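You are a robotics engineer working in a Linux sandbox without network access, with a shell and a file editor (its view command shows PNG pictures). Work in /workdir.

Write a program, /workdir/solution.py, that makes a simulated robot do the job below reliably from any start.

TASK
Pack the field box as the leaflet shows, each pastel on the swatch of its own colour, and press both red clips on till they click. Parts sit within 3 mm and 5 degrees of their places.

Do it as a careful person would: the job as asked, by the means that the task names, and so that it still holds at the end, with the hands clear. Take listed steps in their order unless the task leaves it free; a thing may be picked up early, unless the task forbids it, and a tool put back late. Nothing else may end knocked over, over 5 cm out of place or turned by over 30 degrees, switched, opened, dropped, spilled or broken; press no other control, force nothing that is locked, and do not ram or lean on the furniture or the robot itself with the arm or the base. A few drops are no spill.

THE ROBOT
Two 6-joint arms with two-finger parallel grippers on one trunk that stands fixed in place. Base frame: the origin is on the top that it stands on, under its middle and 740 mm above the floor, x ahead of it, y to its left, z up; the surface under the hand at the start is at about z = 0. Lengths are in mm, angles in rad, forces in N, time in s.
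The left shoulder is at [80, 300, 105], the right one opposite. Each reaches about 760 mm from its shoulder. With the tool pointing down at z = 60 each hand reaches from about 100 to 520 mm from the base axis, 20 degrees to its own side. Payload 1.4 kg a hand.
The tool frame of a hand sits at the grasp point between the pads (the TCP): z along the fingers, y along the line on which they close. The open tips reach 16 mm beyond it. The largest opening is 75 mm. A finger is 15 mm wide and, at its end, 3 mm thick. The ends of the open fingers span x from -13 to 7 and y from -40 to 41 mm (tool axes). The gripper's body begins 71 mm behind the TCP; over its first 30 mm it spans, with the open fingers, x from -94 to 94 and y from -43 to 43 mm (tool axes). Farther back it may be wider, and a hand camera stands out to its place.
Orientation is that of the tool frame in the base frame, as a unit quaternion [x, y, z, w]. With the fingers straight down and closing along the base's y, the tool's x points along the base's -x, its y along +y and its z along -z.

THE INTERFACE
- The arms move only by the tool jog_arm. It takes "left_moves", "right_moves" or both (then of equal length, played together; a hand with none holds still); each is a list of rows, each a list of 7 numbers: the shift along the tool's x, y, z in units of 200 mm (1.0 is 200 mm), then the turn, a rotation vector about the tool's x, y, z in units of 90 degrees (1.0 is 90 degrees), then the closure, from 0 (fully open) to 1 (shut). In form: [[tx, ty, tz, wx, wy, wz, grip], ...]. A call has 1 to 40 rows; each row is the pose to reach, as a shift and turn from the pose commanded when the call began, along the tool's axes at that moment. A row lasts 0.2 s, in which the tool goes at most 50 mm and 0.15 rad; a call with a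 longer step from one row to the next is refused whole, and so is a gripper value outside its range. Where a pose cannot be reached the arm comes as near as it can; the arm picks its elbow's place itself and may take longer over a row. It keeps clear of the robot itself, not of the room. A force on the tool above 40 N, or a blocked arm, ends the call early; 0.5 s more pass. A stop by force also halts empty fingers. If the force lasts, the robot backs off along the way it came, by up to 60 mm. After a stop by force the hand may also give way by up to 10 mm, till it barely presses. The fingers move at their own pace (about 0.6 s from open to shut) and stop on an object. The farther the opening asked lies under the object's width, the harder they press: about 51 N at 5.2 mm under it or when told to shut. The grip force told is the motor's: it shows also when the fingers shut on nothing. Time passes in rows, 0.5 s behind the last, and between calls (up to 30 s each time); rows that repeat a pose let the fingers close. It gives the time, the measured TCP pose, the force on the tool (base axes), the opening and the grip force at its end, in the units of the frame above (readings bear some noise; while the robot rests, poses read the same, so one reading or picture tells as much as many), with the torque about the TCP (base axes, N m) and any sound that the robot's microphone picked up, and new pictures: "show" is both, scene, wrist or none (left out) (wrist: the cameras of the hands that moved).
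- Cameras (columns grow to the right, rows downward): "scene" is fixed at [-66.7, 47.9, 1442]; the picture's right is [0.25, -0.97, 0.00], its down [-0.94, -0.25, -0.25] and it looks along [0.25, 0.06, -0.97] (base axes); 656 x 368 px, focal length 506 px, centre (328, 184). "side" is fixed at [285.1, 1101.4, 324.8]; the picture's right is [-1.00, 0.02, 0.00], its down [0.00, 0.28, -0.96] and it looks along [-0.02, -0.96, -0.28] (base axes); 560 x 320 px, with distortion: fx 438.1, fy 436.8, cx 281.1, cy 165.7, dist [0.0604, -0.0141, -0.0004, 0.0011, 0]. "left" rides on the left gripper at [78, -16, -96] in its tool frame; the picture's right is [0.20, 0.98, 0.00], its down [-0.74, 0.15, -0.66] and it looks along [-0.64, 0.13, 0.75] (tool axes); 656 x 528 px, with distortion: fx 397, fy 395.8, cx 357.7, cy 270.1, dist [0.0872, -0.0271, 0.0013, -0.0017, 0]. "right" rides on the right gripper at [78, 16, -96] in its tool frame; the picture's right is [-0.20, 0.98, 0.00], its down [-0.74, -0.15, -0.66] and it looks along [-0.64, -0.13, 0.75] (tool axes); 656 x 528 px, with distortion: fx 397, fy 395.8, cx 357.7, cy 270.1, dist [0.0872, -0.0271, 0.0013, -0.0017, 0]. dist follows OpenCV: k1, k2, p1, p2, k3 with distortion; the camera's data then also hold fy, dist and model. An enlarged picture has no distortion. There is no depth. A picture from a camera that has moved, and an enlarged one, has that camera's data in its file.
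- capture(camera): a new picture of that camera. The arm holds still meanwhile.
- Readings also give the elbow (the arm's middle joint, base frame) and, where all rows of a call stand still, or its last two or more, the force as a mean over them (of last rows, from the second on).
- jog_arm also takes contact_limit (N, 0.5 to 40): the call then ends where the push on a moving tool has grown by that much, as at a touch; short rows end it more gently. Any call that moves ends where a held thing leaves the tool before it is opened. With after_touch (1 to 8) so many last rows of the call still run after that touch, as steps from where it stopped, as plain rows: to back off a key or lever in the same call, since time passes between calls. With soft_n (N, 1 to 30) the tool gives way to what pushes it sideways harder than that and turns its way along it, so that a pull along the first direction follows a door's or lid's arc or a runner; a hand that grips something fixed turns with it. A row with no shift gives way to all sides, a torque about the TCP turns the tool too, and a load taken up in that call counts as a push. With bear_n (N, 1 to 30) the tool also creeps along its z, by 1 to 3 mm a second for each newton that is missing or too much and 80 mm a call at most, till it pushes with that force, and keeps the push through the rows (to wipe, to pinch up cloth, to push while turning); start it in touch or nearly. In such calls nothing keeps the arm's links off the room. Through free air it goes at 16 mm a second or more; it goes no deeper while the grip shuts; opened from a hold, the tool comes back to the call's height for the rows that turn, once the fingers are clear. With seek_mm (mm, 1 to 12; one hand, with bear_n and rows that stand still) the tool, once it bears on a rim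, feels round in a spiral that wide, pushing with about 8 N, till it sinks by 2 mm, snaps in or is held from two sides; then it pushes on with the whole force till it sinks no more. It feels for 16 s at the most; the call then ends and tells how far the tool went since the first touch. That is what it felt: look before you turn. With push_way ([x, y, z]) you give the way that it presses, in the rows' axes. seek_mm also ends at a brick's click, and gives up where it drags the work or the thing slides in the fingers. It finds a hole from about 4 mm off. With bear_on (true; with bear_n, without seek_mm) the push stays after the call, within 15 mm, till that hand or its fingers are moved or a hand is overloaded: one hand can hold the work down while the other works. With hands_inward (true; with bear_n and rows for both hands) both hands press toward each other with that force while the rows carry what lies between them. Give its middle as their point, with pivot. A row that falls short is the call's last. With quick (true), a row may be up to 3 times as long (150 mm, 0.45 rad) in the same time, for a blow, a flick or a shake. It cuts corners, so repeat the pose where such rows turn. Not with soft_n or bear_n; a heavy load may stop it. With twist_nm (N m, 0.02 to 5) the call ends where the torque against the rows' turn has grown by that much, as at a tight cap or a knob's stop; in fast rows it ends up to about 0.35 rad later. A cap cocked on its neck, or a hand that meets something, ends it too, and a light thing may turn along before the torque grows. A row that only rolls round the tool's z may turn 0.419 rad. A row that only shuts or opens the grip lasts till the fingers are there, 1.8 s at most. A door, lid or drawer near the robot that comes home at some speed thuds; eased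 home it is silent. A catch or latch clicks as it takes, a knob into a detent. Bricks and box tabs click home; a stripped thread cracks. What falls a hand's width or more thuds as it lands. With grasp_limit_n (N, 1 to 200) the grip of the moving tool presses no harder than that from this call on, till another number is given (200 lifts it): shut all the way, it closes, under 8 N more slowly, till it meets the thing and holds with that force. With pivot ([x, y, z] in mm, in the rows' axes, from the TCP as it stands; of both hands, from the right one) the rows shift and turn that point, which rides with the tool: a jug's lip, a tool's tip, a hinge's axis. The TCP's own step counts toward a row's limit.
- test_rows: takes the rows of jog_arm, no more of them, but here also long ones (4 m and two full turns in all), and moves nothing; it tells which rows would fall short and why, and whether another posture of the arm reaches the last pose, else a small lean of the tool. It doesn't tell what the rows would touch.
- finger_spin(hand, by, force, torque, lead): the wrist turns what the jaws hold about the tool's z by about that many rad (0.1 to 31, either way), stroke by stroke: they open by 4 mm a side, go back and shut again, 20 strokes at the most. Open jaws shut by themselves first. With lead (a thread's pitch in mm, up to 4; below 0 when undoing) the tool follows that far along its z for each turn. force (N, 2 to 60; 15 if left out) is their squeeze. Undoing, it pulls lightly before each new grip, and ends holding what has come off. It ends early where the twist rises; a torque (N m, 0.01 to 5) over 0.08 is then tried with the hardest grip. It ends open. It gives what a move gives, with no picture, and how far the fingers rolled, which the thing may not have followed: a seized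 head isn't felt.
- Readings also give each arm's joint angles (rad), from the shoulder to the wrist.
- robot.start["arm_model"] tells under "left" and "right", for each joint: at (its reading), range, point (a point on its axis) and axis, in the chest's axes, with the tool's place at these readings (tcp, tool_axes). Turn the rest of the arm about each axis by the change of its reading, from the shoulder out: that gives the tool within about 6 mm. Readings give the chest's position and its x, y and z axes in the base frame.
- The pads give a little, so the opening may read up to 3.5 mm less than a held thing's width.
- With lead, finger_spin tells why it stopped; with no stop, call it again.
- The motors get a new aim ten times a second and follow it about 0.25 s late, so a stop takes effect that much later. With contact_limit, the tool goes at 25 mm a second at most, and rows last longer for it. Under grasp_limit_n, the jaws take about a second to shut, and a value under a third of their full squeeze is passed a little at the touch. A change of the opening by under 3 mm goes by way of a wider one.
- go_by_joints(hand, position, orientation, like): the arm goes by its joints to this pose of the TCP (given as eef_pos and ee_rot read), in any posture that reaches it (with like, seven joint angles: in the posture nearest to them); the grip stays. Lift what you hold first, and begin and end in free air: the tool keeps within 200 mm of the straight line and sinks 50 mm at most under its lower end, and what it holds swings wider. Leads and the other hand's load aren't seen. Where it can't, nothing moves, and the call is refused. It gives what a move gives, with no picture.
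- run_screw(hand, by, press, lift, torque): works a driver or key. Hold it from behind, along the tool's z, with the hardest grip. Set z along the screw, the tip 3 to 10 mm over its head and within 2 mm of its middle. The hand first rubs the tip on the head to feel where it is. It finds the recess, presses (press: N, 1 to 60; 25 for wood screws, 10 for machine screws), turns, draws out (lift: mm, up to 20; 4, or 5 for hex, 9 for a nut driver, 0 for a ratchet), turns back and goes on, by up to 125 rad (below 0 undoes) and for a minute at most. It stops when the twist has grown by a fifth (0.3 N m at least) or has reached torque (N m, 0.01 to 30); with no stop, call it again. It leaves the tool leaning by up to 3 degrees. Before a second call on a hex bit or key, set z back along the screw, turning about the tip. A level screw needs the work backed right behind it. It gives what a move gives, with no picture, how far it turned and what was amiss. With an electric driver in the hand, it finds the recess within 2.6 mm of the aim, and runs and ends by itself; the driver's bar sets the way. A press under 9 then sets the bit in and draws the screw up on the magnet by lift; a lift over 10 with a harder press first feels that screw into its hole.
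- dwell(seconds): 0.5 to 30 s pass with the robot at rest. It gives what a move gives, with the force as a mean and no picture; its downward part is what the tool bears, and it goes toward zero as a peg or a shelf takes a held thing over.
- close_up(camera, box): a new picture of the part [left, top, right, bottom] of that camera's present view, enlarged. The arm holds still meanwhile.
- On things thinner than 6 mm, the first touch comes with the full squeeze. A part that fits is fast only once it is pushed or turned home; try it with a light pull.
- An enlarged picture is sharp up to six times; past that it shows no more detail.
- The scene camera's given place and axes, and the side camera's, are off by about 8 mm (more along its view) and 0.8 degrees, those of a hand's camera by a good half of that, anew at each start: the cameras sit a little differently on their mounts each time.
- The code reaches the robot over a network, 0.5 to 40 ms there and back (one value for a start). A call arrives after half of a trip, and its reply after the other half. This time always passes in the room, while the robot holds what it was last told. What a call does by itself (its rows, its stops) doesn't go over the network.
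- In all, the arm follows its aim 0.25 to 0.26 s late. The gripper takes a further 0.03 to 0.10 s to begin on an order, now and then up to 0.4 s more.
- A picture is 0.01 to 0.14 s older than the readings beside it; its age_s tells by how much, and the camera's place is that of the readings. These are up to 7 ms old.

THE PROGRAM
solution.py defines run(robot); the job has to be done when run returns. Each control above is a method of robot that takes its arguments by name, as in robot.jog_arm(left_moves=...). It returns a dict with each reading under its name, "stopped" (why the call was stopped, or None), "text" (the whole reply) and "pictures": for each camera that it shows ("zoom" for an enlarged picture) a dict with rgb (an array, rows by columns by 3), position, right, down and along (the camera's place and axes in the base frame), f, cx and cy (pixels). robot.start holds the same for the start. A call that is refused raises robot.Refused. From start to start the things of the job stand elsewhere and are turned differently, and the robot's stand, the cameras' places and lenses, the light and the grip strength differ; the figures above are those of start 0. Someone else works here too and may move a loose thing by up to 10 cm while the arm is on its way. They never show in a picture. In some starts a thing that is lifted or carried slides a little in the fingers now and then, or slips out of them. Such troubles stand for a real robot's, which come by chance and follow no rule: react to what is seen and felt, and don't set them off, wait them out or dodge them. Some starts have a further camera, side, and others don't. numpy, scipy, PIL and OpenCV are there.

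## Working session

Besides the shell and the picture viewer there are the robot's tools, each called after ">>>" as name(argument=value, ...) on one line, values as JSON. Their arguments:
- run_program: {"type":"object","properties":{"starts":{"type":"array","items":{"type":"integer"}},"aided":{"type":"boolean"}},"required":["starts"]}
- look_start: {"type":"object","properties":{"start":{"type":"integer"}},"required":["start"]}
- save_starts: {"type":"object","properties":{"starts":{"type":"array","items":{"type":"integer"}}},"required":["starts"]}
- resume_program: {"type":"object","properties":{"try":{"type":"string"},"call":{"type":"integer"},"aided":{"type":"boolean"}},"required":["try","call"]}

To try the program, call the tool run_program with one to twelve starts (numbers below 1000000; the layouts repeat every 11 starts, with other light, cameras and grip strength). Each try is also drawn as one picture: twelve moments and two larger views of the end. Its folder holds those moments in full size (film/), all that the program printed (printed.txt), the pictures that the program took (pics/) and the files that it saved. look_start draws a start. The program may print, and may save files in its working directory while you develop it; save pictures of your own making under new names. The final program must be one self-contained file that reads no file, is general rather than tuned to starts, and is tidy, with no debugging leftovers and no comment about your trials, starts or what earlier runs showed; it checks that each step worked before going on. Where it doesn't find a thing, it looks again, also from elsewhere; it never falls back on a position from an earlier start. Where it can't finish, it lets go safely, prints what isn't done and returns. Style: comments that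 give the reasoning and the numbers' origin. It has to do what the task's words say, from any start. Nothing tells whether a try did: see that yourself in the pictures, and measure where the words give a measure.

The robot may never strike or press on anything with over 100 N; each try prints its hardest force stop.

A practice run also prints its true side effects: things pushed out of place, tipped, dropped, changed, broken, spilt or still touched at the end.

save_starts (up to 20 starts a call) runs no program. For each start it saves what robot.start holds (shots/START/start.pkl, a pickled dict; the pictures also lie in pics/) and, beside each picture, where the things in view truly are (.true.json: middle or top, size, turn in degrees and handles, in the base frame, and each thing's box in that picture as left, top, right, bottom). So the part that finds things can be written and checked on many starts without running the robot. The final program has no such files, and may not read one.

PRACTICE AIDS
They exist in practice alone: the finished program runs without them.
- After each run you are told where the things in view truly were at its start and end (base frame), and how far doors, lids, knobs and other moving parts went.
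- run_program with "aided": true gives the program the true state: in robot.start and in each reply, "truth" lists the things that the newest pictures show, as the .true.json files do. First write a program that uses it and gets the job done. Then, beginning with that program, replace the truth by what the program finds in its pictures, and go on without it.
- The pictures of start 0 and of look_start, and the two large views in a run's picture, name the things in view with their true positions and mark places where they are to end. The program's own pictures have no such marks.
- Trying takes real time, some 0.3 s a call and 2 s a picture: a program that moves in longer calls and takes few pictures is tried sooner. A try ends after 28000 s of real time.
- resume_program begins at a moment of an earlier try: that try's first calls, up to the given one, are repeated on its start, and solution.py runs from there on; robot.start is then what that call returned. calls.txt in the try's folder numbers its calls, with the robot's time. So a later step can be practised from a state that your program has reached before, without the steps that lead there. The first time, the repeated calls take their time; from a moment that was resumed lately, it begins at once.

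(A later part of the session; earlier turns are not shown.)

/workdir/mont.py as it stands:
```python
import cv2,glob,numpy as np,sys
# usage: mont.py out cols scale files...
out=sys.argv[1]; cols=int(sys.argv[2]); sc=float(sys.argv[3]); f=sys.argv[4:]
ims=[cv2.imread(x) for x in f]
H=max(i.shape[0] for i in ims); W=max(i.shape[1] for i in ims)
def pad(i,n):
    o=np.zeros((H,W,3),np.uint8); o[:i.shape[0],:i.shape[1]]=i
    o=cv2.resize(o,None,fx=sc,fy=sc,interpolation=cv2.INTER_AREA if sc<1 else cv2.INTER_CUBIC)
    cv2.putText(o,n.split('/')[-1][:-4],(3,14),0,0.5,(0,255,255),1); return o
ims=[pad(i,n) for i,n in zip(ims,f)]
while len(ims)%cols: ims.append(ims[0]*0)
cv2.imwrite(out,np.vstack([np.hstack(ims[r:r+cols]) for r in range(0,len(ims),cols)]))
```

>>> run_program(starts=[11,12,13,14,15,16,17,18,19,20,21])

```text
start 11: the program ran to its end; ended at 11 s after 9 calls; force stops 0; side effects: none; picture: runs/009_start11/film.png
truly, at the start (base frame, mm): field box middle [297.0, 200.0, 28.0], turned -90.0 degrees; chunky pastel middle [101.0, 142.0, 9.0], turned -115.0 degrees; chunky pastel middle [529.0, -118.0, 13.0], turned -141.0 degrees; chunky pastel middle [68.0, -122.0, 9.0], turned -10.0 degrees; chunky pastel middle [438.0, -190.0, 17.0], turned 169.0 degrees; chunky pastel middle [343.0, 14.0, 17.0], turned 66.0 degrees; chunky pastel middle [348.0, -70.0, 17.0], turned 179.0 degrees; chunky pastel middle [462.0, -120.0, 17.0], turned -45.0 degrees; chunky pastel middle [260.0, -95.0, 17.0], turned 122.0 degrees; chunky pastel middle [454.0, -13.0, 17.0], turned -41.0 degrees; chunky pastel middle [133.0, 61.0, 9.0], turned 129.0 degrees; chunky pastel middle [491.0, 101.0, 17.0], turned -64.0 degrees; chunky pastel middle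 [153.0, -61.0, 9.0], turned -86.0 degrees; foam-lined cover middle [183.0, 495.0, 21.0], turned -44.0 degrees; foam-lined cover middle [355.0, 450.0, 22.0], turned 0.0 degrees; foam-lined cover middle [463.0, 450.0, 22.0], turned 0.0 degrees
truly, at the end (base frame, mm): field box middle [297.0, 200.0, 28.0], turned -90.0 degrees; chunky pastel middle [101.0, 142.0, 9.0], turned -115.0 degrees; chunky pastel middle [529.0, -118.0, 13.0], turned -141.0 degrees; chunky pastel middle [68.0, -122.0, 9.0], turned -10.0 degrees; chunky pastel middle [438.0, -190.0, 17.0], turned 169.0 degrees; chunky pastel middle [343.0, 14.0, 17.0], turned 66.0 degrees; chunky pastel middle [348.0, -70.0, 17.0], turned 179.0 degrees; chunky pastel middle [462.0, -120.0, 17.0], turned -45.0 degrees; chunky pastel middle [260.0, -95.0, 17.0], turned 122.0 degrees; chunky pastel middle [454.0, -13.0, 17.0], turned -41.0 degrees; chunky pastel middle [133.0, 61.0, 9.0], turned 129.0 degrees; chunky pastel middle [491.0, 101.0, 17.0], turned -64.0 degrees; chunky pastel middle [153.0, -61.0, 9.0], turned -86.0 degrees; foam-lined cover middle [183.0, 495.0, 21.0], turned -44.0 degrees; foam-lined cover middle [355.0, 450.0, 22.0], turned 0.0 degrees; foam-lined cover middle [463.0, 450.0, 22.0], turned 0.0 degrees
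4 2.25

start 12: the program ran to its end; ended at 11 s after 9 calls; force stops 0; side effects: none; picture: runs/009_start12/film.png
truly, at the start (base frame, mm): field box middle [297.0, 200.0, 28.0], turned -90.0 degrees; chunky pastel middle [116.0, 53.0, 9.0], turned 161.0 degrees; chunky pastel middle [655.0, -69.0, 9.0], turned -120.0 degrees; chunky pastel middle [313.0, -8.0, 17.0], turned -93.0 degrees; chunky pastel middle [494.0, 24.0, 17.0], turned 133.0 degrees; chunky pastel middle [475.0, 120.0, 17.0], turned 69.0 degrees; chunky pastel middle [369.0, 22.0, 17.0], turned -6.0 degrees; chunky pastel middle [168.0, -40.0, 9.0], turned -97.0 degrees; chunky pastel middle [177.0, 167.0, 9.0], turned 105.0 degrees; chunky pastel middle [266.0, -1.0, 17.0], turned 64.0 degrees; chunky pastel middle [239.0, -77.0, 17.0], turned -81.0 degrees; chunky pastel middle [576.0, -61.0, 9.0], turned -17.0 degrees; chunky pastel middle [194.0, -145.0, 16.0], turned -146.0 degrees; foam-lined cover middle [177.0, 455.0, 20.0], turned -131.0 degrees; foam-lined cover middle [355.0, 450.0, 22.0], turned 0.0 degrees; foam-lined cover middle [463.0, 450.0, 22.0], turned 0.0 degrees
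truly, at the end (base frame, mm): field box middle [297.0, 200.0, 28.0], turned -90.0 degrees; chunky pastel middle [116.0, 53.0, 9.0], turned 161.0 degrees; chunky pastel middle [655.0, -69.0, 9.0], turned -120.0 degrees; chunky pastel middle [313.0, -8.0, 17.0], turned -93.0 degrees; chunky pastel middle [494.0, 24.0, 17.0], turned 133.0 degrees; chunky pastel middle [475.0, 120.0, 17.0], turned 69.0 degrees; chunky pastel middle [369.0, 22.0, 17.0], turned -6.0 degrees; chunky pastel middle [168.0, -40.0, 9.0], turned -97.0 degrees; chunky pastel middle [177.0, 167.0, 9.0], turned 105.0 degrees; chunky pastel middle [266.0, -1.0, 17.0], turned 64.0 degrees; chunky pastel middle [239.0, -77.0, 17.0], turned -81.0 degrees; chunky pastel middle [576.0, -61.0, 9.0], turned -17.0 degrees; chunky pastel middle [194.0, -145.0, 16.0], turned -146.0 degrees; foam-lined cover middle [177.0, 455.0, 20.0], turned -131.0 degrees; foam-lined cover middle [355.0, 450.0, 22.0], turned 0.0 degrees; foam-lined cover middle [463.0, 450.0, 22.0], turned 0.0 degrees
4 2.34

start 13: the program ran to its end; ended at 11 s after 9 calls; force stops 0; side effects: none; picture: runs/009_start13/film.png
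truly, at the start (base frame, mm): field box middle [239.0, 104.0, 33.0], turned 176.0 degrees; chunky pastel middle [400.0, 111.0, 17.0], turned -94.0 degrees; chunky pastel middle [457.0, -8.0, 17.0], turned -90.0 degrees; chunky pastel middle [553.0, -50.0, 9.0], turned -180.0 degrees; chunky pastel middle [179.0, -132.0, 9.0], turned 79.0 degrees; chunky pastel middle [491.0, 199.0, 17.0], turned -57.0 degrees; chunky pastel middle [330.0, -9.0, 17.0], turned 80.0 degrees; chunky pastel middle [500.0, 36.0, 17.0], turned 105.0 degrees; chunky pastel middle [488.0, -176.0, 17.0], turned 143.0 degrees; chunky pastel middle [256.0, -13.0, 17.0], turned 48.0 degrees; chunky pastel middle [377.0, -72.0, 17.0], turned -169.0 degrees; chunky pastel middle [288.0, -95.0, 17.0], turned -67.0 degrees; chunky pastel middle [473.0, -102.0, 17.0], turned -150.0 degrees; foam-lined cover middle [332.0, 281.0, 22.0], turned 90.0 degrees; foam-lined cover middle [355.0, 450.0, 22.0], turned 0.0 degrees; foam-lined cover middle [463.0, 450.0, 22.0], turned 0.0 degrees
truly, at the end (base frame, mm): field box middle [239.0, 104.0, 33.0], turned 176.0 degrees; chunky pastel middle [400.0, 111.0, 17.0], turned -94.0 degrees; chunky pastel middle [457.0, -8.0, 17.0], turned -90.0 degrees; chunky pastel middle [553.0, -50.0, 9.0], turned -180.0 degrees; chunky pastel middle [179.0, -132.0, 9.0], turned 79.0 degrees; chunky pastel middle [491.0, 199.0, 17.0], turned -57.0 degrees; chunky pastel middle [330.0, -9.0, 17.0], turned 80.0 degrees; chunky pastel middle [500.0, 36.0, 17.0], turned 105.0 degrees; chunky pastel middle [488.0, -176.0, 17.0], turned 143.0 degrees; chunky pastel middle [256.0, -13.0, 17.0], turned 48.0 degrees; chunky pastel middle [377.0, -72.0, 17.0], turned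 -169.0 degrees; chunky pastel middle [288.0, -95.0, 17.0], turned -67.0 degrees; chunky pastel middle [473.0, -102.0, 17.0], turned -150.0 degrees; foam-lined cover middle [332.0, 281.0, 22.0], turned 90.0 degrees; foam-lined cover middle [355.0, 450.0, 22.0], turned 0.0 degrees; foam-lined cover middle [463.0, 450.0, 22.0], turned 0.0 degrees
4 2.35

start 14: the program ran to its end; ended at 11 s after 11 calls; force stops 0; side effects: none; picture: runs/009_start14/film.png
truly, at the start (base frame, mm): field box middle [297.0, 200.0, 28.0], turned -90.0 degrees; chunky pastel middle [350.0, -90.0, 17.0], turned 35.0 degrees; chunky pastel middle [177.0, 10.0, 8.0], turned 88.0 degrees; chunky pastel middle [93.0, 147.0, 9.0], turned -78.0 degrees; chunky pastel middle [435.0, -156.0, 17.0], turned -3.0 degrees; chunky pastel middle [348.0, 19.0, 17.0], turned 150.0 degrees; chunky pastel middle [442.0, -100.0, 17.0], turned -100.0 degrees; chunky pastel middle [481.0, 84.0, 17.0], turned -148.0 degrees; chunky pastel middle [319.0, -142.0, 17.0], turned 1.0 degrees; chunky pastel middle [510.0, -28.0, 17.0], turned -96.0 degrees; chunky pastel middle [148.0, 163.0, 9.0], turned 77.0 degrees; chunky pastel middle [451.0, -8.0, 17.0], turned 94.0 degrees; chunky pastel middle [183.0, -86.0, 14.0], turned -154.0 degrees; foam-lined cover middle [176.0, 476.0, 20.0], turned 13.0 degrees; foam-lined cover middle [355.0, 450.0, 22.0], turned 0.0 degrees; foam-lined cover middle [463.0, 450.0, 22.0], turned 0.0 degrees
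truly, at the end (base frame, mm): field box middle [297.0, 200.0, 28.0], turned -90.0 degrees; chunky pastel middle [350.0, -90.0, 17.0], turned 35.0 degrees; chunky pastel middle [177.0, 10.0, 8.0], turned 88.0 degrees; chunky pastel middle [93.0, 147.0, 9.0], turned -78.0 degrees; chunky pastel middle [435.0, -156.0, 17.0], turned -3.0 degrees; chunky pastel middle [348.0, 19.0, 17.0], turned 150.0 degrees; chunky pastel middle [442.0, -100.0, 17.0], turned -100.0 degrees; chunky pastel middle [481.0, 84.0, 17.0], turned -148.0 degrees; chunky pastel middle [319.0, -142.0, 17.0], turned 1.0 degrees; chunky pastel middle [510.0, -28.0, 17.0], turned -96.0 degrees; chunky pastel middle [148.0, 163.0, 9.0], turned 77.0 degrees; chunky pastel middle [451.0, -8.0, 17.0], turned 94.0 degrees; chunky pastel middle [183.0, -86.0, 14.0], turned -154.0 degrees; foam-lined cover middle [176.0, 476.0, 20.0], turned 13.0 degrees; foam-lined cover middle [355.0, 450.0, 22.0], turned 0.0 degrees; foam-lined cover middle [463.0, 450.0, 22.0], turned 0.0 degrees
6 2.73

start 15: the program ran to its end; ended at 11 s after 9 calls; force stops 0; side effects: none; picture: runs/009_start15/film.png
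truly, at the start (base frame, mm): field box middle [297.0, 200.0, 28.0], turned -90.0 degrees; chunky pastel middle [240.0, -107.0, 17.0], turned -164.0 degrees; chunky pastel middle [409.0, 252.0, 17.0], turned -92.0 degrees; chunky pastel middle [114.0, 131.0, 9.0], turned -18.0 degrees; chunky pastel middle [150.0, -80.0, 9.0], turned -65.0 degrees; chunky pastel middle [332.0, -85.0, 17.0], turned -157.0 degrees; chunky pastel middle [603.0, -93.0, 9.0], turned 68.0 degrees; chunky pastel middle [457.0, -1.0, 17.0], turned -25.0 degrees; chunky pastel middle [69.0, -139.0, 9.0], turned -128.0 degrees; chunky pastel middle [248.0, 24.0, 17.0], turned -159.0 degrees; chunky pastel middle [87.0, 51.0, 9.0], turned 150.0 degrees; chunky pastel middle [491.0, 257.0, 17.0], turned 154.0 degrees; chunky pastel middle [450.0, -220.0, 13.0], turned -135.0 degrees; foam-lined cover middle [247.0, 450.0, 22.0], turned 0.0 degrees; foam-lined cover middle [355.0, 450.0, 22.0], turned 0.0 degrees; foam-lined cover middle [463.0, 450.0, 22.0], turned 0.0 degrees
truly, at the end (base frame, mm): field box middle [297.0, 200.0, 28.0], turned -90.0 degrees; chunky pastel middle [240.0, -107.0, 17.0], turned -164.0 degrees; chunky pastel middle [409.0, 252.0, 17.0], turned -92.0 degrees; chunky pastel middle [114.0, 131.0, 9.0], turned -18.0 degrees; chunky pastel middle [150.0, -80.0, 9.0], turned -65.0 degrees; chunky pastel middle [332.0, -85.0, 17.0], turned -157.0 degrees; chunky pastel middle [603.0, -93.0, 9.0], turned 68.0 degrees; chunky pastel middle [457.0, -1.0, 17.0], turned -25.0 degrees; chunky pastel middle [69.0, -139.0, 9.0], turned -128.0 degrees; chunky pastel middle [248.0, 24.0, 17.0], turned -159.0 degrees; chunky pastel middle [87.0, 51.0, 9.0], turned 150.0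 degrees; chunky pastel middle [491.0, 257.0, 17.0], turned 154.0 degrees; chunky pastel middle [450.0, -220.0, 13.0], turned -135.0 degrees; foam-lined cover middle [247.0, 450.0, 22.0], turned 0.0 degrees; foam-lined cover middle [355.0, 450.0, 22.0], turned 0.0 degrees; foam-lined cover middle [463.0, 450.0, 22.0], turned 0.0 degrees
4 2.04

start 16: the program ran to its end; ended at 11 s after 9 calls; force stops 0; side effects: none; picture: runs/009_start16/film.png
truly, at the start (base frame, mm): field box middle [297.0, 200.0, 28.0], turned -90.0 degrees; chunky pastel middle [43.0, 119.0, 9.0], turned 89.0 degrees; chunky pastel middle [457.0, -8.0, 17.0], turned -90.0 degrees; chunky pastel middle [342.0, -90.0, 17.0], turned -48.0 degrees; chunky pastel middle [90.0, -114.0, 9.0], turned 127.0 degrees; chunky pastel middle [605.0, -55.0, 9.0], turned 9.0 degrees; chunky pastel middle [280.0, -31.0, 17.0], turned -51.0 degrees; chunky pastel middle [201.0, -13.0, 17.0], turned -24.0 degrees; chunky pastel middle [445.0, -178.0, 17.0], turned 52.0 degrees; chunky pastel middle [529.0, -101.0, 13.0], turned 176.0 degrees; chunky pastel middle [488.0, 72.0, 17.0], turned 76.0 degrees; chunky pastel middle [468.0, 148.0, 17.0], turned 96.0 degrees; chunky pastel middle [110.0, 154.0, 9.0], turned 129.0 degrees; foam-lined cover middle [162.0, 469.0, 20.0], turned -61.0 degrees; foam-lined cover middle [355.0, 450.0, 22.0], turned 0.0 degrees; foam-lined cover middle [463.0, 450.0, 22.0], turned 0.0 degrees
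truly, at the end (base frame, mm): field box middle [297.0, 200.0, 28.0], turned -90.0 degrees; chunky pastel middle [43.0, 119.0, 9.0], turned 89.0 degrees; chunky pastel middle [457.0, -8.0, 17.0], turned -90.0 degrees; chunky pastel middle [342.0, -90.0, 17.0], turned -48.0 degrees; chunky pastel middle [90.0, -114.0, 9.0], turned 127.0 degrees; chunky pastel middle [605.0, -55.0, 9.0], turned 9.0 degrees; chunky pastel middle [280.0, -31.0, 17.0], turned -51.0 degrees; chunky pastel middle [201.0, -13.0, 17.0], turned -24.0 degrees; chunky pastel middle [445.0, -178.0, 17.0], turned 52.0 degrees; chunky pastel middle [529.0, -101.0, 13.0], turned 176.0 degrees; chunky pastel middle [488.0, 72.0, 17.0], turned 76.0 degrees; chunky pastel middle [468.0, 148.0, 17.0], turned 96.0 degrees; chunky pastel middle [110.0, 154.0, 9.0], turned 129.0 degrees; foam-lined cover middle [162.0, 469.0, 20.0], turned -61.0 degrees; foam-lined cover middle [355.0, 450.0, 22.0], turned 0.0 degrees; foam-lined cover middle [463.0, 450.0, 22.0], turned 0.0 degrees
4 2.41

start 17: the program ran to its end; ended at 11 s after 9 calls; force stops 0; side effects: none; picture: runs/009_start17/film.png
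truly, at the start (base frame, mm): field box middle [297.0, 200.0, 28.0], turned -90.0 degrees; chunky pastel middle [383.0, 10.0, 17.0], turned -139.0 degrees; chunky pastel middle [494.0, -4.0, 17.0], turned -84.0 degrees; chunky pastel middle [620.0, -113.0, 9.0], turned -81.0 degrees; chunky pastel middle [452.0, -198.0, 17.0], turned -108.0 degrees; chunky pastel middle [281.0, -14.0, 17.0], turned -109.0 degrees; chunky pastel middle [375.0, -100.0, 17.0], turned 78.0 degrees; chunky pastel middle [281.0, -114.0, 17.0], turned 54.0 degrees; chunky pastel middle [157.0, 106.0, 9.0], turned -122.0 degrees; chunky pastel middle [478.0, 77.0, 17.0], turned -133.0 degrees; chunky pastel middle [126.0, 2.0, 9.0], turned 27.0 degrees; chunky pastel middle [110.0, -128.0, 9.0], turned -143.0 degrees; chunky pastel middle [221.0, -9.0, 17.0], turned 26.0 degrees; foam-lined cover middle [190.0, 473.0, 21.0], turned -78.0 degrees; foam-lined cover middle [355.0, 450.0, 22.0], turned 0.0 degrees; foam-lined cover middle [463.0, 450.0, 22.0], turned 0.0 degrees
truly, at the end (base frame, mm): field box middle [297.0, 200.0, 28.0], turned -90.0 degrees; chunky pastel middle [383.0, 10.0, 17.0], turned -139.0 degrees; chunky pastel middle [494.0, -4.0, 17.0], turned -84.0 degrees; chunky pastel middle [620.0, -113.0, 9.0], turned -81.0 degrees; chunky pastel middle [452.0, -198.0, 17.0], turned -108.0 degrees; chunky pastel middle [281.0, -14.0, 17.0], turned -109.0 degrees; chunky pastel middle [375.0, -100.0, 17.0], turned 78.0 degrees; chunky pastel middle [281.0, -114.0, 17.0], turned 54.0 degrees; chunky pastel middle [157.0, 106.0, 9.0], turned -122.0 degrees; chunky pastel middle [478.0, 77.0, 17.0], turned -133.0 degrees; chunky pastel middle [126.0, 2.0, 9.0], turned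 27.0 degrees; chunky pastel middle [110.0, -128.0, 9.0], turned -143.0 degrees; chunky pastel middle [221.0, -9.0, 17.0], turned 26.0 degrees; foam-lined cover middle [190.0, 473.0, 21.0], turned -78.0 degrees; foam-lined cover middle [355.0, 450.0, 22.0], turned 0.0 degrees; foam-lined cover middle [463.0, 450.0, 22.0], turned 0.0 degrees
4 2.12

start 18: the program ran to its end; ended at 12 s after 9 calls; force stops 0; side effects: none; picture: runs/009_start18/film.png
truly, at the start (base frame, mm): field box middle [297.0, 200.0, 28.0], turned -90.0 degrees; chunky pastel middle [291.0, -2.0, 17.0], turned -23.0 degrees; chunky pastel middle [477.0, 9.0, 17.0], turned -90.0 degrees; chunky pastel middle [495.0, 98.0, 17.0], turned 145.0 degrees; chunky pastel middle [110.0, 73.0, 9.0], turned -106.0 degrees; chunky pastel middle [572.0, -89.0, 9.0], turned 114.0 degrees; chunky pastel middle [401.0, -53.0, 17.0], turned 67.0 degrees; chunky pastel middle [318.0, -74.0, 17.0], turned -35.0 degrees; chunky pastel middle [484.0, 159.0, 17.0], turned -156.0 degrees; chunky pastel middle [244.0, -135.0, 17.0], turned -46.0 degrees; chunky pastel middle [95.0, -6.0, 9.0], turned -22.0 degrees; chunky pastel middle [488.0, -161.0, 17.0], turned -92.0 degrees; chunky pastel middle [118.0, 168.0, 9.0], turned -63.0 degrees; foam-lined cover middle [168.0, 454.0, 19.0], turned 14.0 degrees; foam-lined cover middle [355.0, 450.0, 22.0], turned 0.0 degrees; foam-lined cover middle [463.0, 450.0, 22.0], turned 0.0 degrees
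truly, at the end (base frame, mm): field box middle [297.0, 200.0, 28.0], turned -90.0 degrees; chunky pastel middle [291.0, -2.0, 17.0], turned -23.0 degrees; chunky pastel middle [477.0, 9.0, 17.0], turned -90.0 degrees; chunky pastel middle [495.0, 98.0, 17.0], turned 145.0 degrees; chunky pastel middle [110.0, 73.0, 9.0], turned -106.0 degrees; chunky pastel middle [572.0, -89.0, 9.0], turned 114.0 degrees; chunky pastel middle [401.0, -53.0, 17.0], turned 67.0 degrees; chunky pastel middle [318.0, -74.0, 17.0], turned -35.0 degrees; chunky pastel middle [484.0, 159.0, 17.0], turned -156.0 degrees; chunky pastel middle [244.0, -135.0, 17.0], turned -46.0 degrees; chunky pastel middle [95.0, -6.0, 9.0], turned -22.0 degrees; chunky pastel middle [488.0, -161.0, 17.0], turned -92.0 degrees; chunky pastel middle [118.0, 168.0, 9.0], turned -63.0 degrees; foam-lined cover middle [168.0, 454.0, 19.0], turned 14.0 degrees; foam-lined cover middle [355.0, 450.0, 22.0], turned 0.0 degrees; foam-lined cover middle [463.0, 450.0, 22.0], turned 0.0 degrees
4 2.31

start 19: the program ran to its end; ended at 11 s after 9 calls; force stops 0; side effects: none; picture: runs/009_start19/film.png
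truly, at the start (base frame, mm): field box middle [297.0, 200.0, 28.0], turned -90.0 degrees; chunky pastel middle [413.0, -194.0, 17.0], turned 87.0 degrees; chunky pastel middle [595.0, -106.0, 9.0], turned -109.0 degrees; chunky pastel middle [219.0, -25.0, 17.0], turned -166.0 degrees; chunky pastel middle [471.0, -92.0, 17.0], turned 148.0 degrees; chunky pastel middle [166.0, -121.0, 9.0], turned 15.0 degrees; chunky pastel middle [366.0, -3.0, 17.0], turned -58.0 degrees; chunky pastel middle [459.0, -6.0, 17.0], turned -7.0 degrees; chunky pastel middle [35.0, -149.0, 9.0], turned 170.0 degrees; chunky pastel middle [464.0, -148.0, 17.0], turned -22.0 degrees; chunky pastel middle [302.0, -93.0, 17.0], turned -5.0 degrees; chunky pastel middle [140.0, 216.0, 9.0], turned -38.0 degrees; chunky pastel middle [74.0, 75.0, 9.0], turned 168.0 degrees; foam-lined cover middle [228.0, 585.0, 22.0], turned 159.0 degrees; foam-lined cover middle [355.0, 450.0, 22.0], turned 0.0 degrees; foam-lined cover middle [463.0, 450.0, 22.0], turned 0.0 degrees
truly, at the end (base frame, mm): field box middle [297.0, 200.0, 28.0], turned -90.0 degrees; chunky pastel middle [413.0, -194.0, 17.0], turned 87.0 degrees; chunky pastel middle [595.0, -106.0, 9.0], turned -109.0 degrees; chunky pastel middle [219.0, -25.0, 17.0], turned -166.0 degrees; chunky pastel middle [471.0, -92.0, 17.0], turned 148.0 degrees; chunky pastel middle [166.0, -121.0, 9.0], turned 15.0 degrees; chunky pastel middle [366.0, -3.0, 17.0], turned -58.0 degrees; chunky pastel middle [459.0, -6.0, 17.0], turned -7.0 degrees; chunky pastel middle [35.0, -149.0, 9.0], turned 170.0 degrees; chunky pastel middle [464.0, -148.0, 17.0], turned -22.0 degrees; chunky pastel middle [302.0, -93.0, 17.0], turned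 -5.0 degrees; chunky pastel middle [140.0, 216.0, 9.0], turned -38.0 degrees; chunky pastel middle [74.0, 75.0, 9.0], turned 168.0 degrees; foam-lined cover middle [228.0, 585.0, 22.0], turned 159.0 degrees; foam-lined cover middle [355.0, 450.0, 22.0], turned 0.0 degrees; foam-lined cover middle [463.0, 450.0, 22.0], turned 0.0 degrees
4 2.42

start 20: the program ran to its end; ended at 11 s after 11 calls; force stops 0; side effects: none; picture: runs/009_start20/film.png
truly, at the start (base frame, mm): field box middle [297.0, 200.0, 28.0], turned -90.0 degrees; chunky pastel middle [393.0, -10.0, 17.0], turned 156.0 degrees; chunky pastel middle [485.0, 157.0, 17.0], turned -164.0 degrees; chunky pastel middle [145.0, 190.0, 9.0], turned -58.0 degrees; chunky pastel middle [126.0, -85.0, 9.0], turned 172.0 degrees; chunky pastel middle [521.0, -156.0, 14.0], turned 166.0 degrees; chunky pastel middle [450.0, -38.0, 17.0], turned 92.0 degrees; chunky pastel middle [307.0, -35.0, 17.0], turned 9.0 degrees; chunky pastel middle [563.0, -89.0, 9.0], turned -37.0 degrees; chunky pastel middle [105.0, 73.0, 9.0], turned 75.0 degrees; chunky pastel middle [450.0, -198.0, 17.0], turned -113.0 degrees; chunky pastel middle [479.0, 59.0, 17.0], turned -58.0 degrees; chunky pastel middle [166.0, -28.0, 9.0], turned 144.0 degrees; foam-lined cover middle [189.0, 494.0, 21.0], turned -56.0 degrees; foam-lined cover middle [355.0, 450.0, 22.0], turned 0.0 degrees; foam-lined cover middle [463.0, 450.0, 22.0], turned 0.0 degrees
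truly, at the end (base frame, mm): field box middle [297.0, 200.0, 28.0], turned -90.0 degrees; chunky pastel middle [393.0, -10.0, 17.0], turned 156.0 degrees; chunky pastel middle [485.0, 157.0, 17.0], turned -164.0 degrees; chunky pastel middle [145.0, 190.0, 9.0], turned -58.0 degrees; chunky pastel middle [126.0, -85.0, 9.0], turned 172.0 degrees; chunky pastel middle [521.0, -156.0, 14.0], turned 166.0 degrees; chunky pastel middle [450.0, -38.0, 17.0], turned 92.0 degrees; chunky pastel middle [307.0, -35.0, 17.0], turned 9.0 degrees; chunky pastel middle [563.0, -89.0, 9.0], turned -37.0 degrees; chunky pastel middle [105.0, 73.0, 9.0], turned 75.0 degrees; chunky pastel middle [450.0, -198.0, 17.0], turned -113.0 degrees; chunky pastel middle [479.0, 59.0, 17.0], turned -58.0 degrees; chunky pastel middle [166.0, -28.0, 9.0], turned 144.0 degrees; foam-lined cover middle [189.0, 494.0, 21.0], turned -56.0 degrees; foam-lined cover middle [355.0, 450.0, 22.0], turned 0.0 degrees; foam-lined cover middle [463.0, 450.0, 22.0], turned 0.0 degrees
6 2.42

start 21: the program ran to its end; ended at 11 s after 9 calls; force stops 0; side effects: none; picture: runs/009_start21/film.png
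truly, at the start (base frame, mm): field box middle [297.0, 200.0, 28.0], turned -90.0 degrees; chunky pastel middle [494.0, 220.0, 17.0], turned -172.0 degrees; chunky pastel middle [454.0, -55.0, 17.0], turned -43.0 degrees; chunky pastel middle [485.0, 151.0, 17.0], turned -133.0 degrees; chunky pastel middle [477.0, 57.0, 17.0], turned -131.0 degrees; chunky pastel middle [227.0, -7.0, 17.0], turned 85.0 degrees; chunky pastel middle [381.0, -88.0, 17.0], turned 41.0 degrees; chunky pastel middle [467.0, -168.0, 17.0], turned -170.0 degrees; chunky pastel middle [108.0, 2.0, 9.0], turned 85.0 degrees; chunky pastel middle [136.0, 102.0, 9.0], turned 64.0 degrees; chunky pastel middle [346.0, -29.0, 17.0], turned 13.0 degrees; chunky pastel middle [138.0, -64.0, 9.0], turned 23.0 degrees; chunky pastel middle [177.0, -126.0, 13.0], turned -139.0 degrees; foam-lined cover middle [172.0, 488.0, 20.0], turned 90.0 degrees; foam-lined cover middle [355.0, 450.0, 22.0], turned 0.0 degrees; foam-lined cover middle [463.0, 450.0, 22.0], turned 0.0 degrees
truly, at the end (base frame, mm): field box middle [297.0, 200.0, 28.0], turned -90.0 degrees; chunky pastel middle [494.0, 220.0, 17.0], turned -172.0 degrees; chunky pastel middle [454.0, -55.0, 17.0], turned -43.0 degrees; chunky pastel middle [485.0, 151.0, 17.0], turned -133.0 degrees; chunky pastel middle [477.0, 57.0, 17.0], turned -131.0 degrees; chunky pastel middle [227.0, -7.0, 17.0], turned 85.0 degrees; chunky pastel middle [381.0, -88.0, 17.0], turned 41.0 degrees; chunky pastel middle [467.0, -168.0, 17.0], turned -170.0 degrees; chunky pastel middle [108.0, 2.0, 9.0], turned 85.0 degrees; chunky pastel middle [136.0, 102.0, 9.0], turned 64.0 degrees; chunky pastel middle [346.0, -29.0, 17.0], turned 13.0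 degrees; chunky pastel middle [138.0, -64.0, 9.0], turned 23.0 degrees; chunky pastel middle [177.0, -126.0, 13.0], turned -139.0 degrees; foam-lined cover middle [172.0, 488.0, 20.0], turned 90.0 degrees; foam-lined cover middle [355.0, 450.0, 22.0], turned 0.0 degrees; foam-lined cover middle [463.0, 450.0, 22.0], turned 0.0 degrees
4 2.35
```

```bash
cd /workdir; ls runs | tail -11; python3 mont.py v/a.png 2 1 $(for d in $(ls -d runs/* | tail -11 | sed -n '2,3p;8,9p'); do ls $d/pics/*scene.png | tail -1; done)
```

```text
009_start11
009_start12
009_start13
009_start14
009_start15
009_start16
009_start17
009_start18
009_start19
009_start20
009_start21
```

View /workdir/v/a.png

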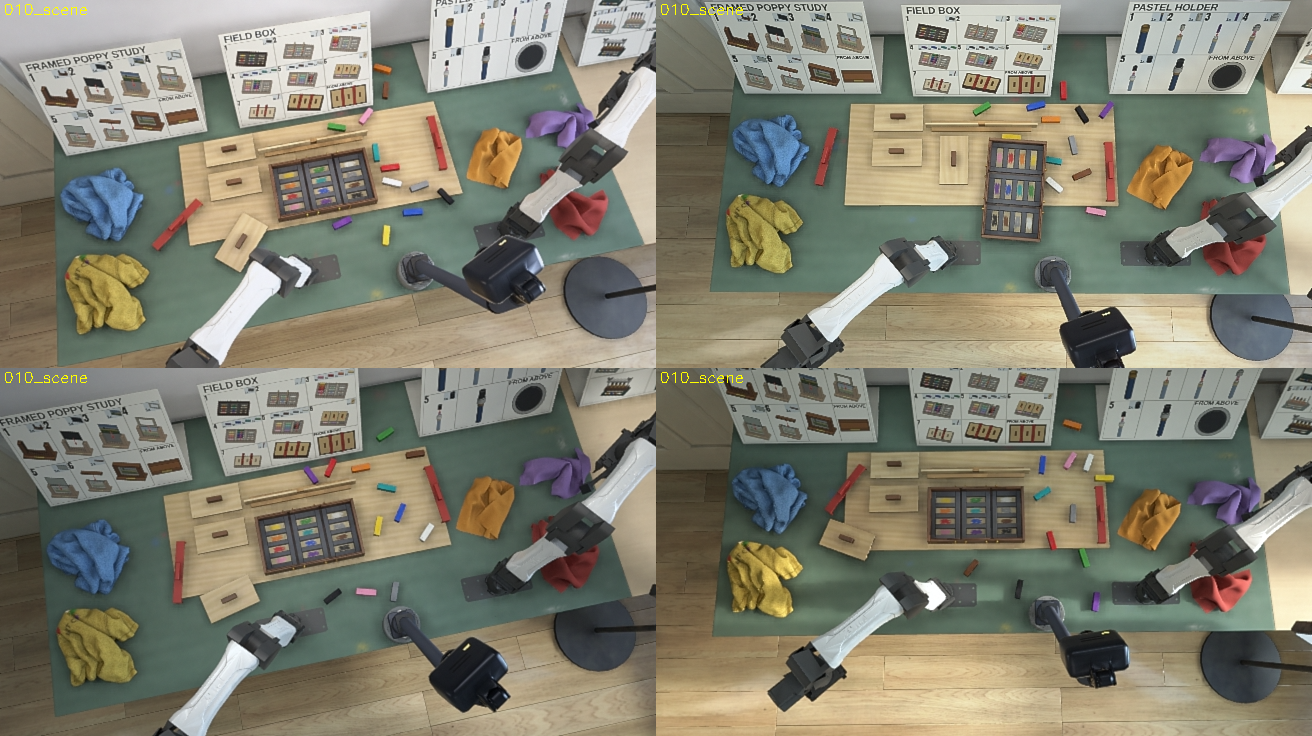

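```bash
cd /workdir; ls; ls dev runs; cat env.sh; cat dev/kin.py; cat dev/mv.py
```

```text
dev
env.sh
mont.py
pics
runs
shots
solution.py
start0
v
dev:
ba.py
e1.py
e2.py
e3.py
e4.py
e5.py
fit0.py
k0.py
kin.py
mv.py
t1.py
t10.py
t2.py
t3.py
t4.py
t5.py
t6.py
t7.py
t8.py
t9.py
vis0.py

runs:
002_start0
003_start0
004_start0
005_start0
006_start0
007_start0
008_start0
009_start11
009_start12
009_start13
009_start14
009_start15
009_start16
009_start17
009_start18
009_start19
009_start20
009_start21
export MALLOC_TRIM_THRESHOLD_=1000000000 MALLOC_MMAP_THRESHOLD_=1000000000 OPENBLAS_NUM_THREADS=1
import numpy as np, cv2
from scipy.spatial.transform import Rotation as Rot

def rot(v): return cv2.Rodrigues(np.asarray(v,float))[0]
def rotvec(R): return Rot.from_matrix(R).as_rotvec()
def pose(R=np.eye(3),p=(0,0,0)):
    T=np.eye(4); T[:3,:3]=R; T[:3,3]=p; return T
def inv(T): return pose(T[:3,:3].T,-T[:3,:3].T@T[:3,3])
def app(T,P): return np.asarray(P,float)@T[:3,:3].T+T[:3,3]
DOWN=np.diag([-1.,1.,-1.])
QREF=np.array([0,0,np.pi/2,np.pi/2,np.pi/2,0])
LO=np.array([-2.583,-1.536,0.035,-1.536,0.035,-2.059]); HI=np.array([3.019,2.059,3.054,1.536,3.107,2.059])
SG={'left':1,'right':-1}
def chain(h):
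    s=SG[h]; y=300*s
    P=np.array([[60,y,64],[80,y,105],[80,y,369],[325,y,429],[325,y,355],[325,y,355]],float)
    A=np.array([[0,0,-s],[0,1,0],[0,1,0],[0,1,0],[s,0,0],[0,0,s]],float)
    return P,A,pose(DOWN,(281,y,188.7))
def fk(h,q,full=False):
    P,A,M=chain(h); T=np.eye(4); Ts=[]; ax=[]
    for p,a,d in zip(P,A,np.asarray(q)-QREF):
        ax.append((app(T,p),T[:3,:3]@a))
        R=rot(a*d); T=T@pose(R,p-R@p); Ts.append(T)
    return (T@M,Ts,ax) if full else T@M
def ik(h,T):
    s=SG[h]; R=T[:3,:3]
    W=T[:3,3]-44*R[:,0]-166.3*R[:,2]-[60,300*s,105]
    az=np.arctan2(W[1],W[0])
    M=rot([0,0,-az])@R@DOWN
    # M = Ry(phi) Rx(b) Rz(c)
    b=np.arcsin(np.clip(-M[1,2],-1,1)); phi=np.arctan2(M[0,2],M[2,2]); c=np.arctan2(M[1,0],M[1,1])
    r=np.hypot(W[0],W[1])-20+74*np.sin(phi); z=W[2]+74*np.cos(phi)
    L1,L2=264.,np.hypot(245,60); d=np.hypot(r,z)
    k=(L1*L1+L2*L2-d*d)/(2*L1*L2)
    if abs(k)>1: return None
    q2=np.arctan2(r,z)-np.arccos((L1*L1+d*d-L2*L2)/(2*L1*d))
    q3=np.pi-np.arccos(k)+np.arctan2(60,245)
    return np.array([-s*az,q2,q3,phi-q2-q3+np.pi,np.pi/2+s*b,s*c])
def margin(q): return -9 if q is None else min((q-LO).min(),(HI-q).min())
def tool(p,yaw=0,tilt=(0,0,0)):
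    return pose(rot(np.radians(tilt))@rot([0,0,np.radians(yaw)])@DOWN,p)
def read_pose(r,h): return pose(Rot.from_quat(r[h+'_ee_rot']).as_matrix(),r[h+'_eef_pos'])
def read_q(r,h): return np.array(r[h+'_joint angles'])[[0,1,3,4,5,6]]
import pickle
class Rig:
    def __init__(s,robot):
        s.robot=robot; s.r=robot.start; s.cmd={}; s.grip={'left':0,'right':0}; s.log=[]
    def rec(s,tag,r,h=None):
        s.r=r
        s.log.append(dict(tag=tag,h=h,cmd={k:v.copy() for k,v in s.cmd.items()},r=r)); return r
    def save(s):
        pickle.dump(s.log,open('log.pkl','wb'))
    def sync(s,h,T):
        r=s.robot.go_by_joints(hand=h,position=list(T[:3,3]),orientation=list(Rot.from_matrix(T[:3,:3]).as_quat()))
        s.cmd[h]=T; return s.rec('sync',r,h)
    def go(s,h,Ts,step=40,hold=0,tag='go',**kw):
        if not isinstance(Ts,list): Ts=[Ts]
        path=[]; A=s.cmd[h]
        for T in Ts:
            w=rotvec(A[:3,:3].T@T[:3,:3]); d=T[:3,3]-A[:3,3]
            n=int(max(1,np.ceil(np.linalg.norm(d)/step),np.ceil(np.linalg.norm(w)/0.14)))
            path+=[pose(A[:3,:3]@rot(w*k/n),A[:3,3]+d*k/n) for k in range(1,n+1)]; A=T
        path+=[A]*hold
        m=min(margin(ik(h,T)) for T in path)
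        if m<0: print('MARGIN',tag,m)
        for i in range(0,len(path),40):
            C=inv(s.cmd[h]); rows=[]
            for T in path[i:i+40]:
                D=C@T; rows.append([*(D[:3,3]/200),*(rotvec(D[:3,:3])/(np.pi/2)),s.grip[h]])
            r=s.robot.jog_arm(**{h+'_moves':[[float(x) for x in w] for w in rows]},**kw)
            s.cmd[h]=path[i:i+40][-1]
            s.rec(tag,r,h)
            if r['stopped']: print('STOP',tag,r['stopped']); break
        return r
    def pic(s,h,tag='pic'):
        return s.rec(tag,s.robot.capture(camera=h),h)
    def zoom(s,h,box,tag='zoom'):
        r=s.robot.close_up(camera=h,box=box); s.log.append(dict(tag=tag,h=h,cmd=dict(s.cmd),r=r)); return r
```

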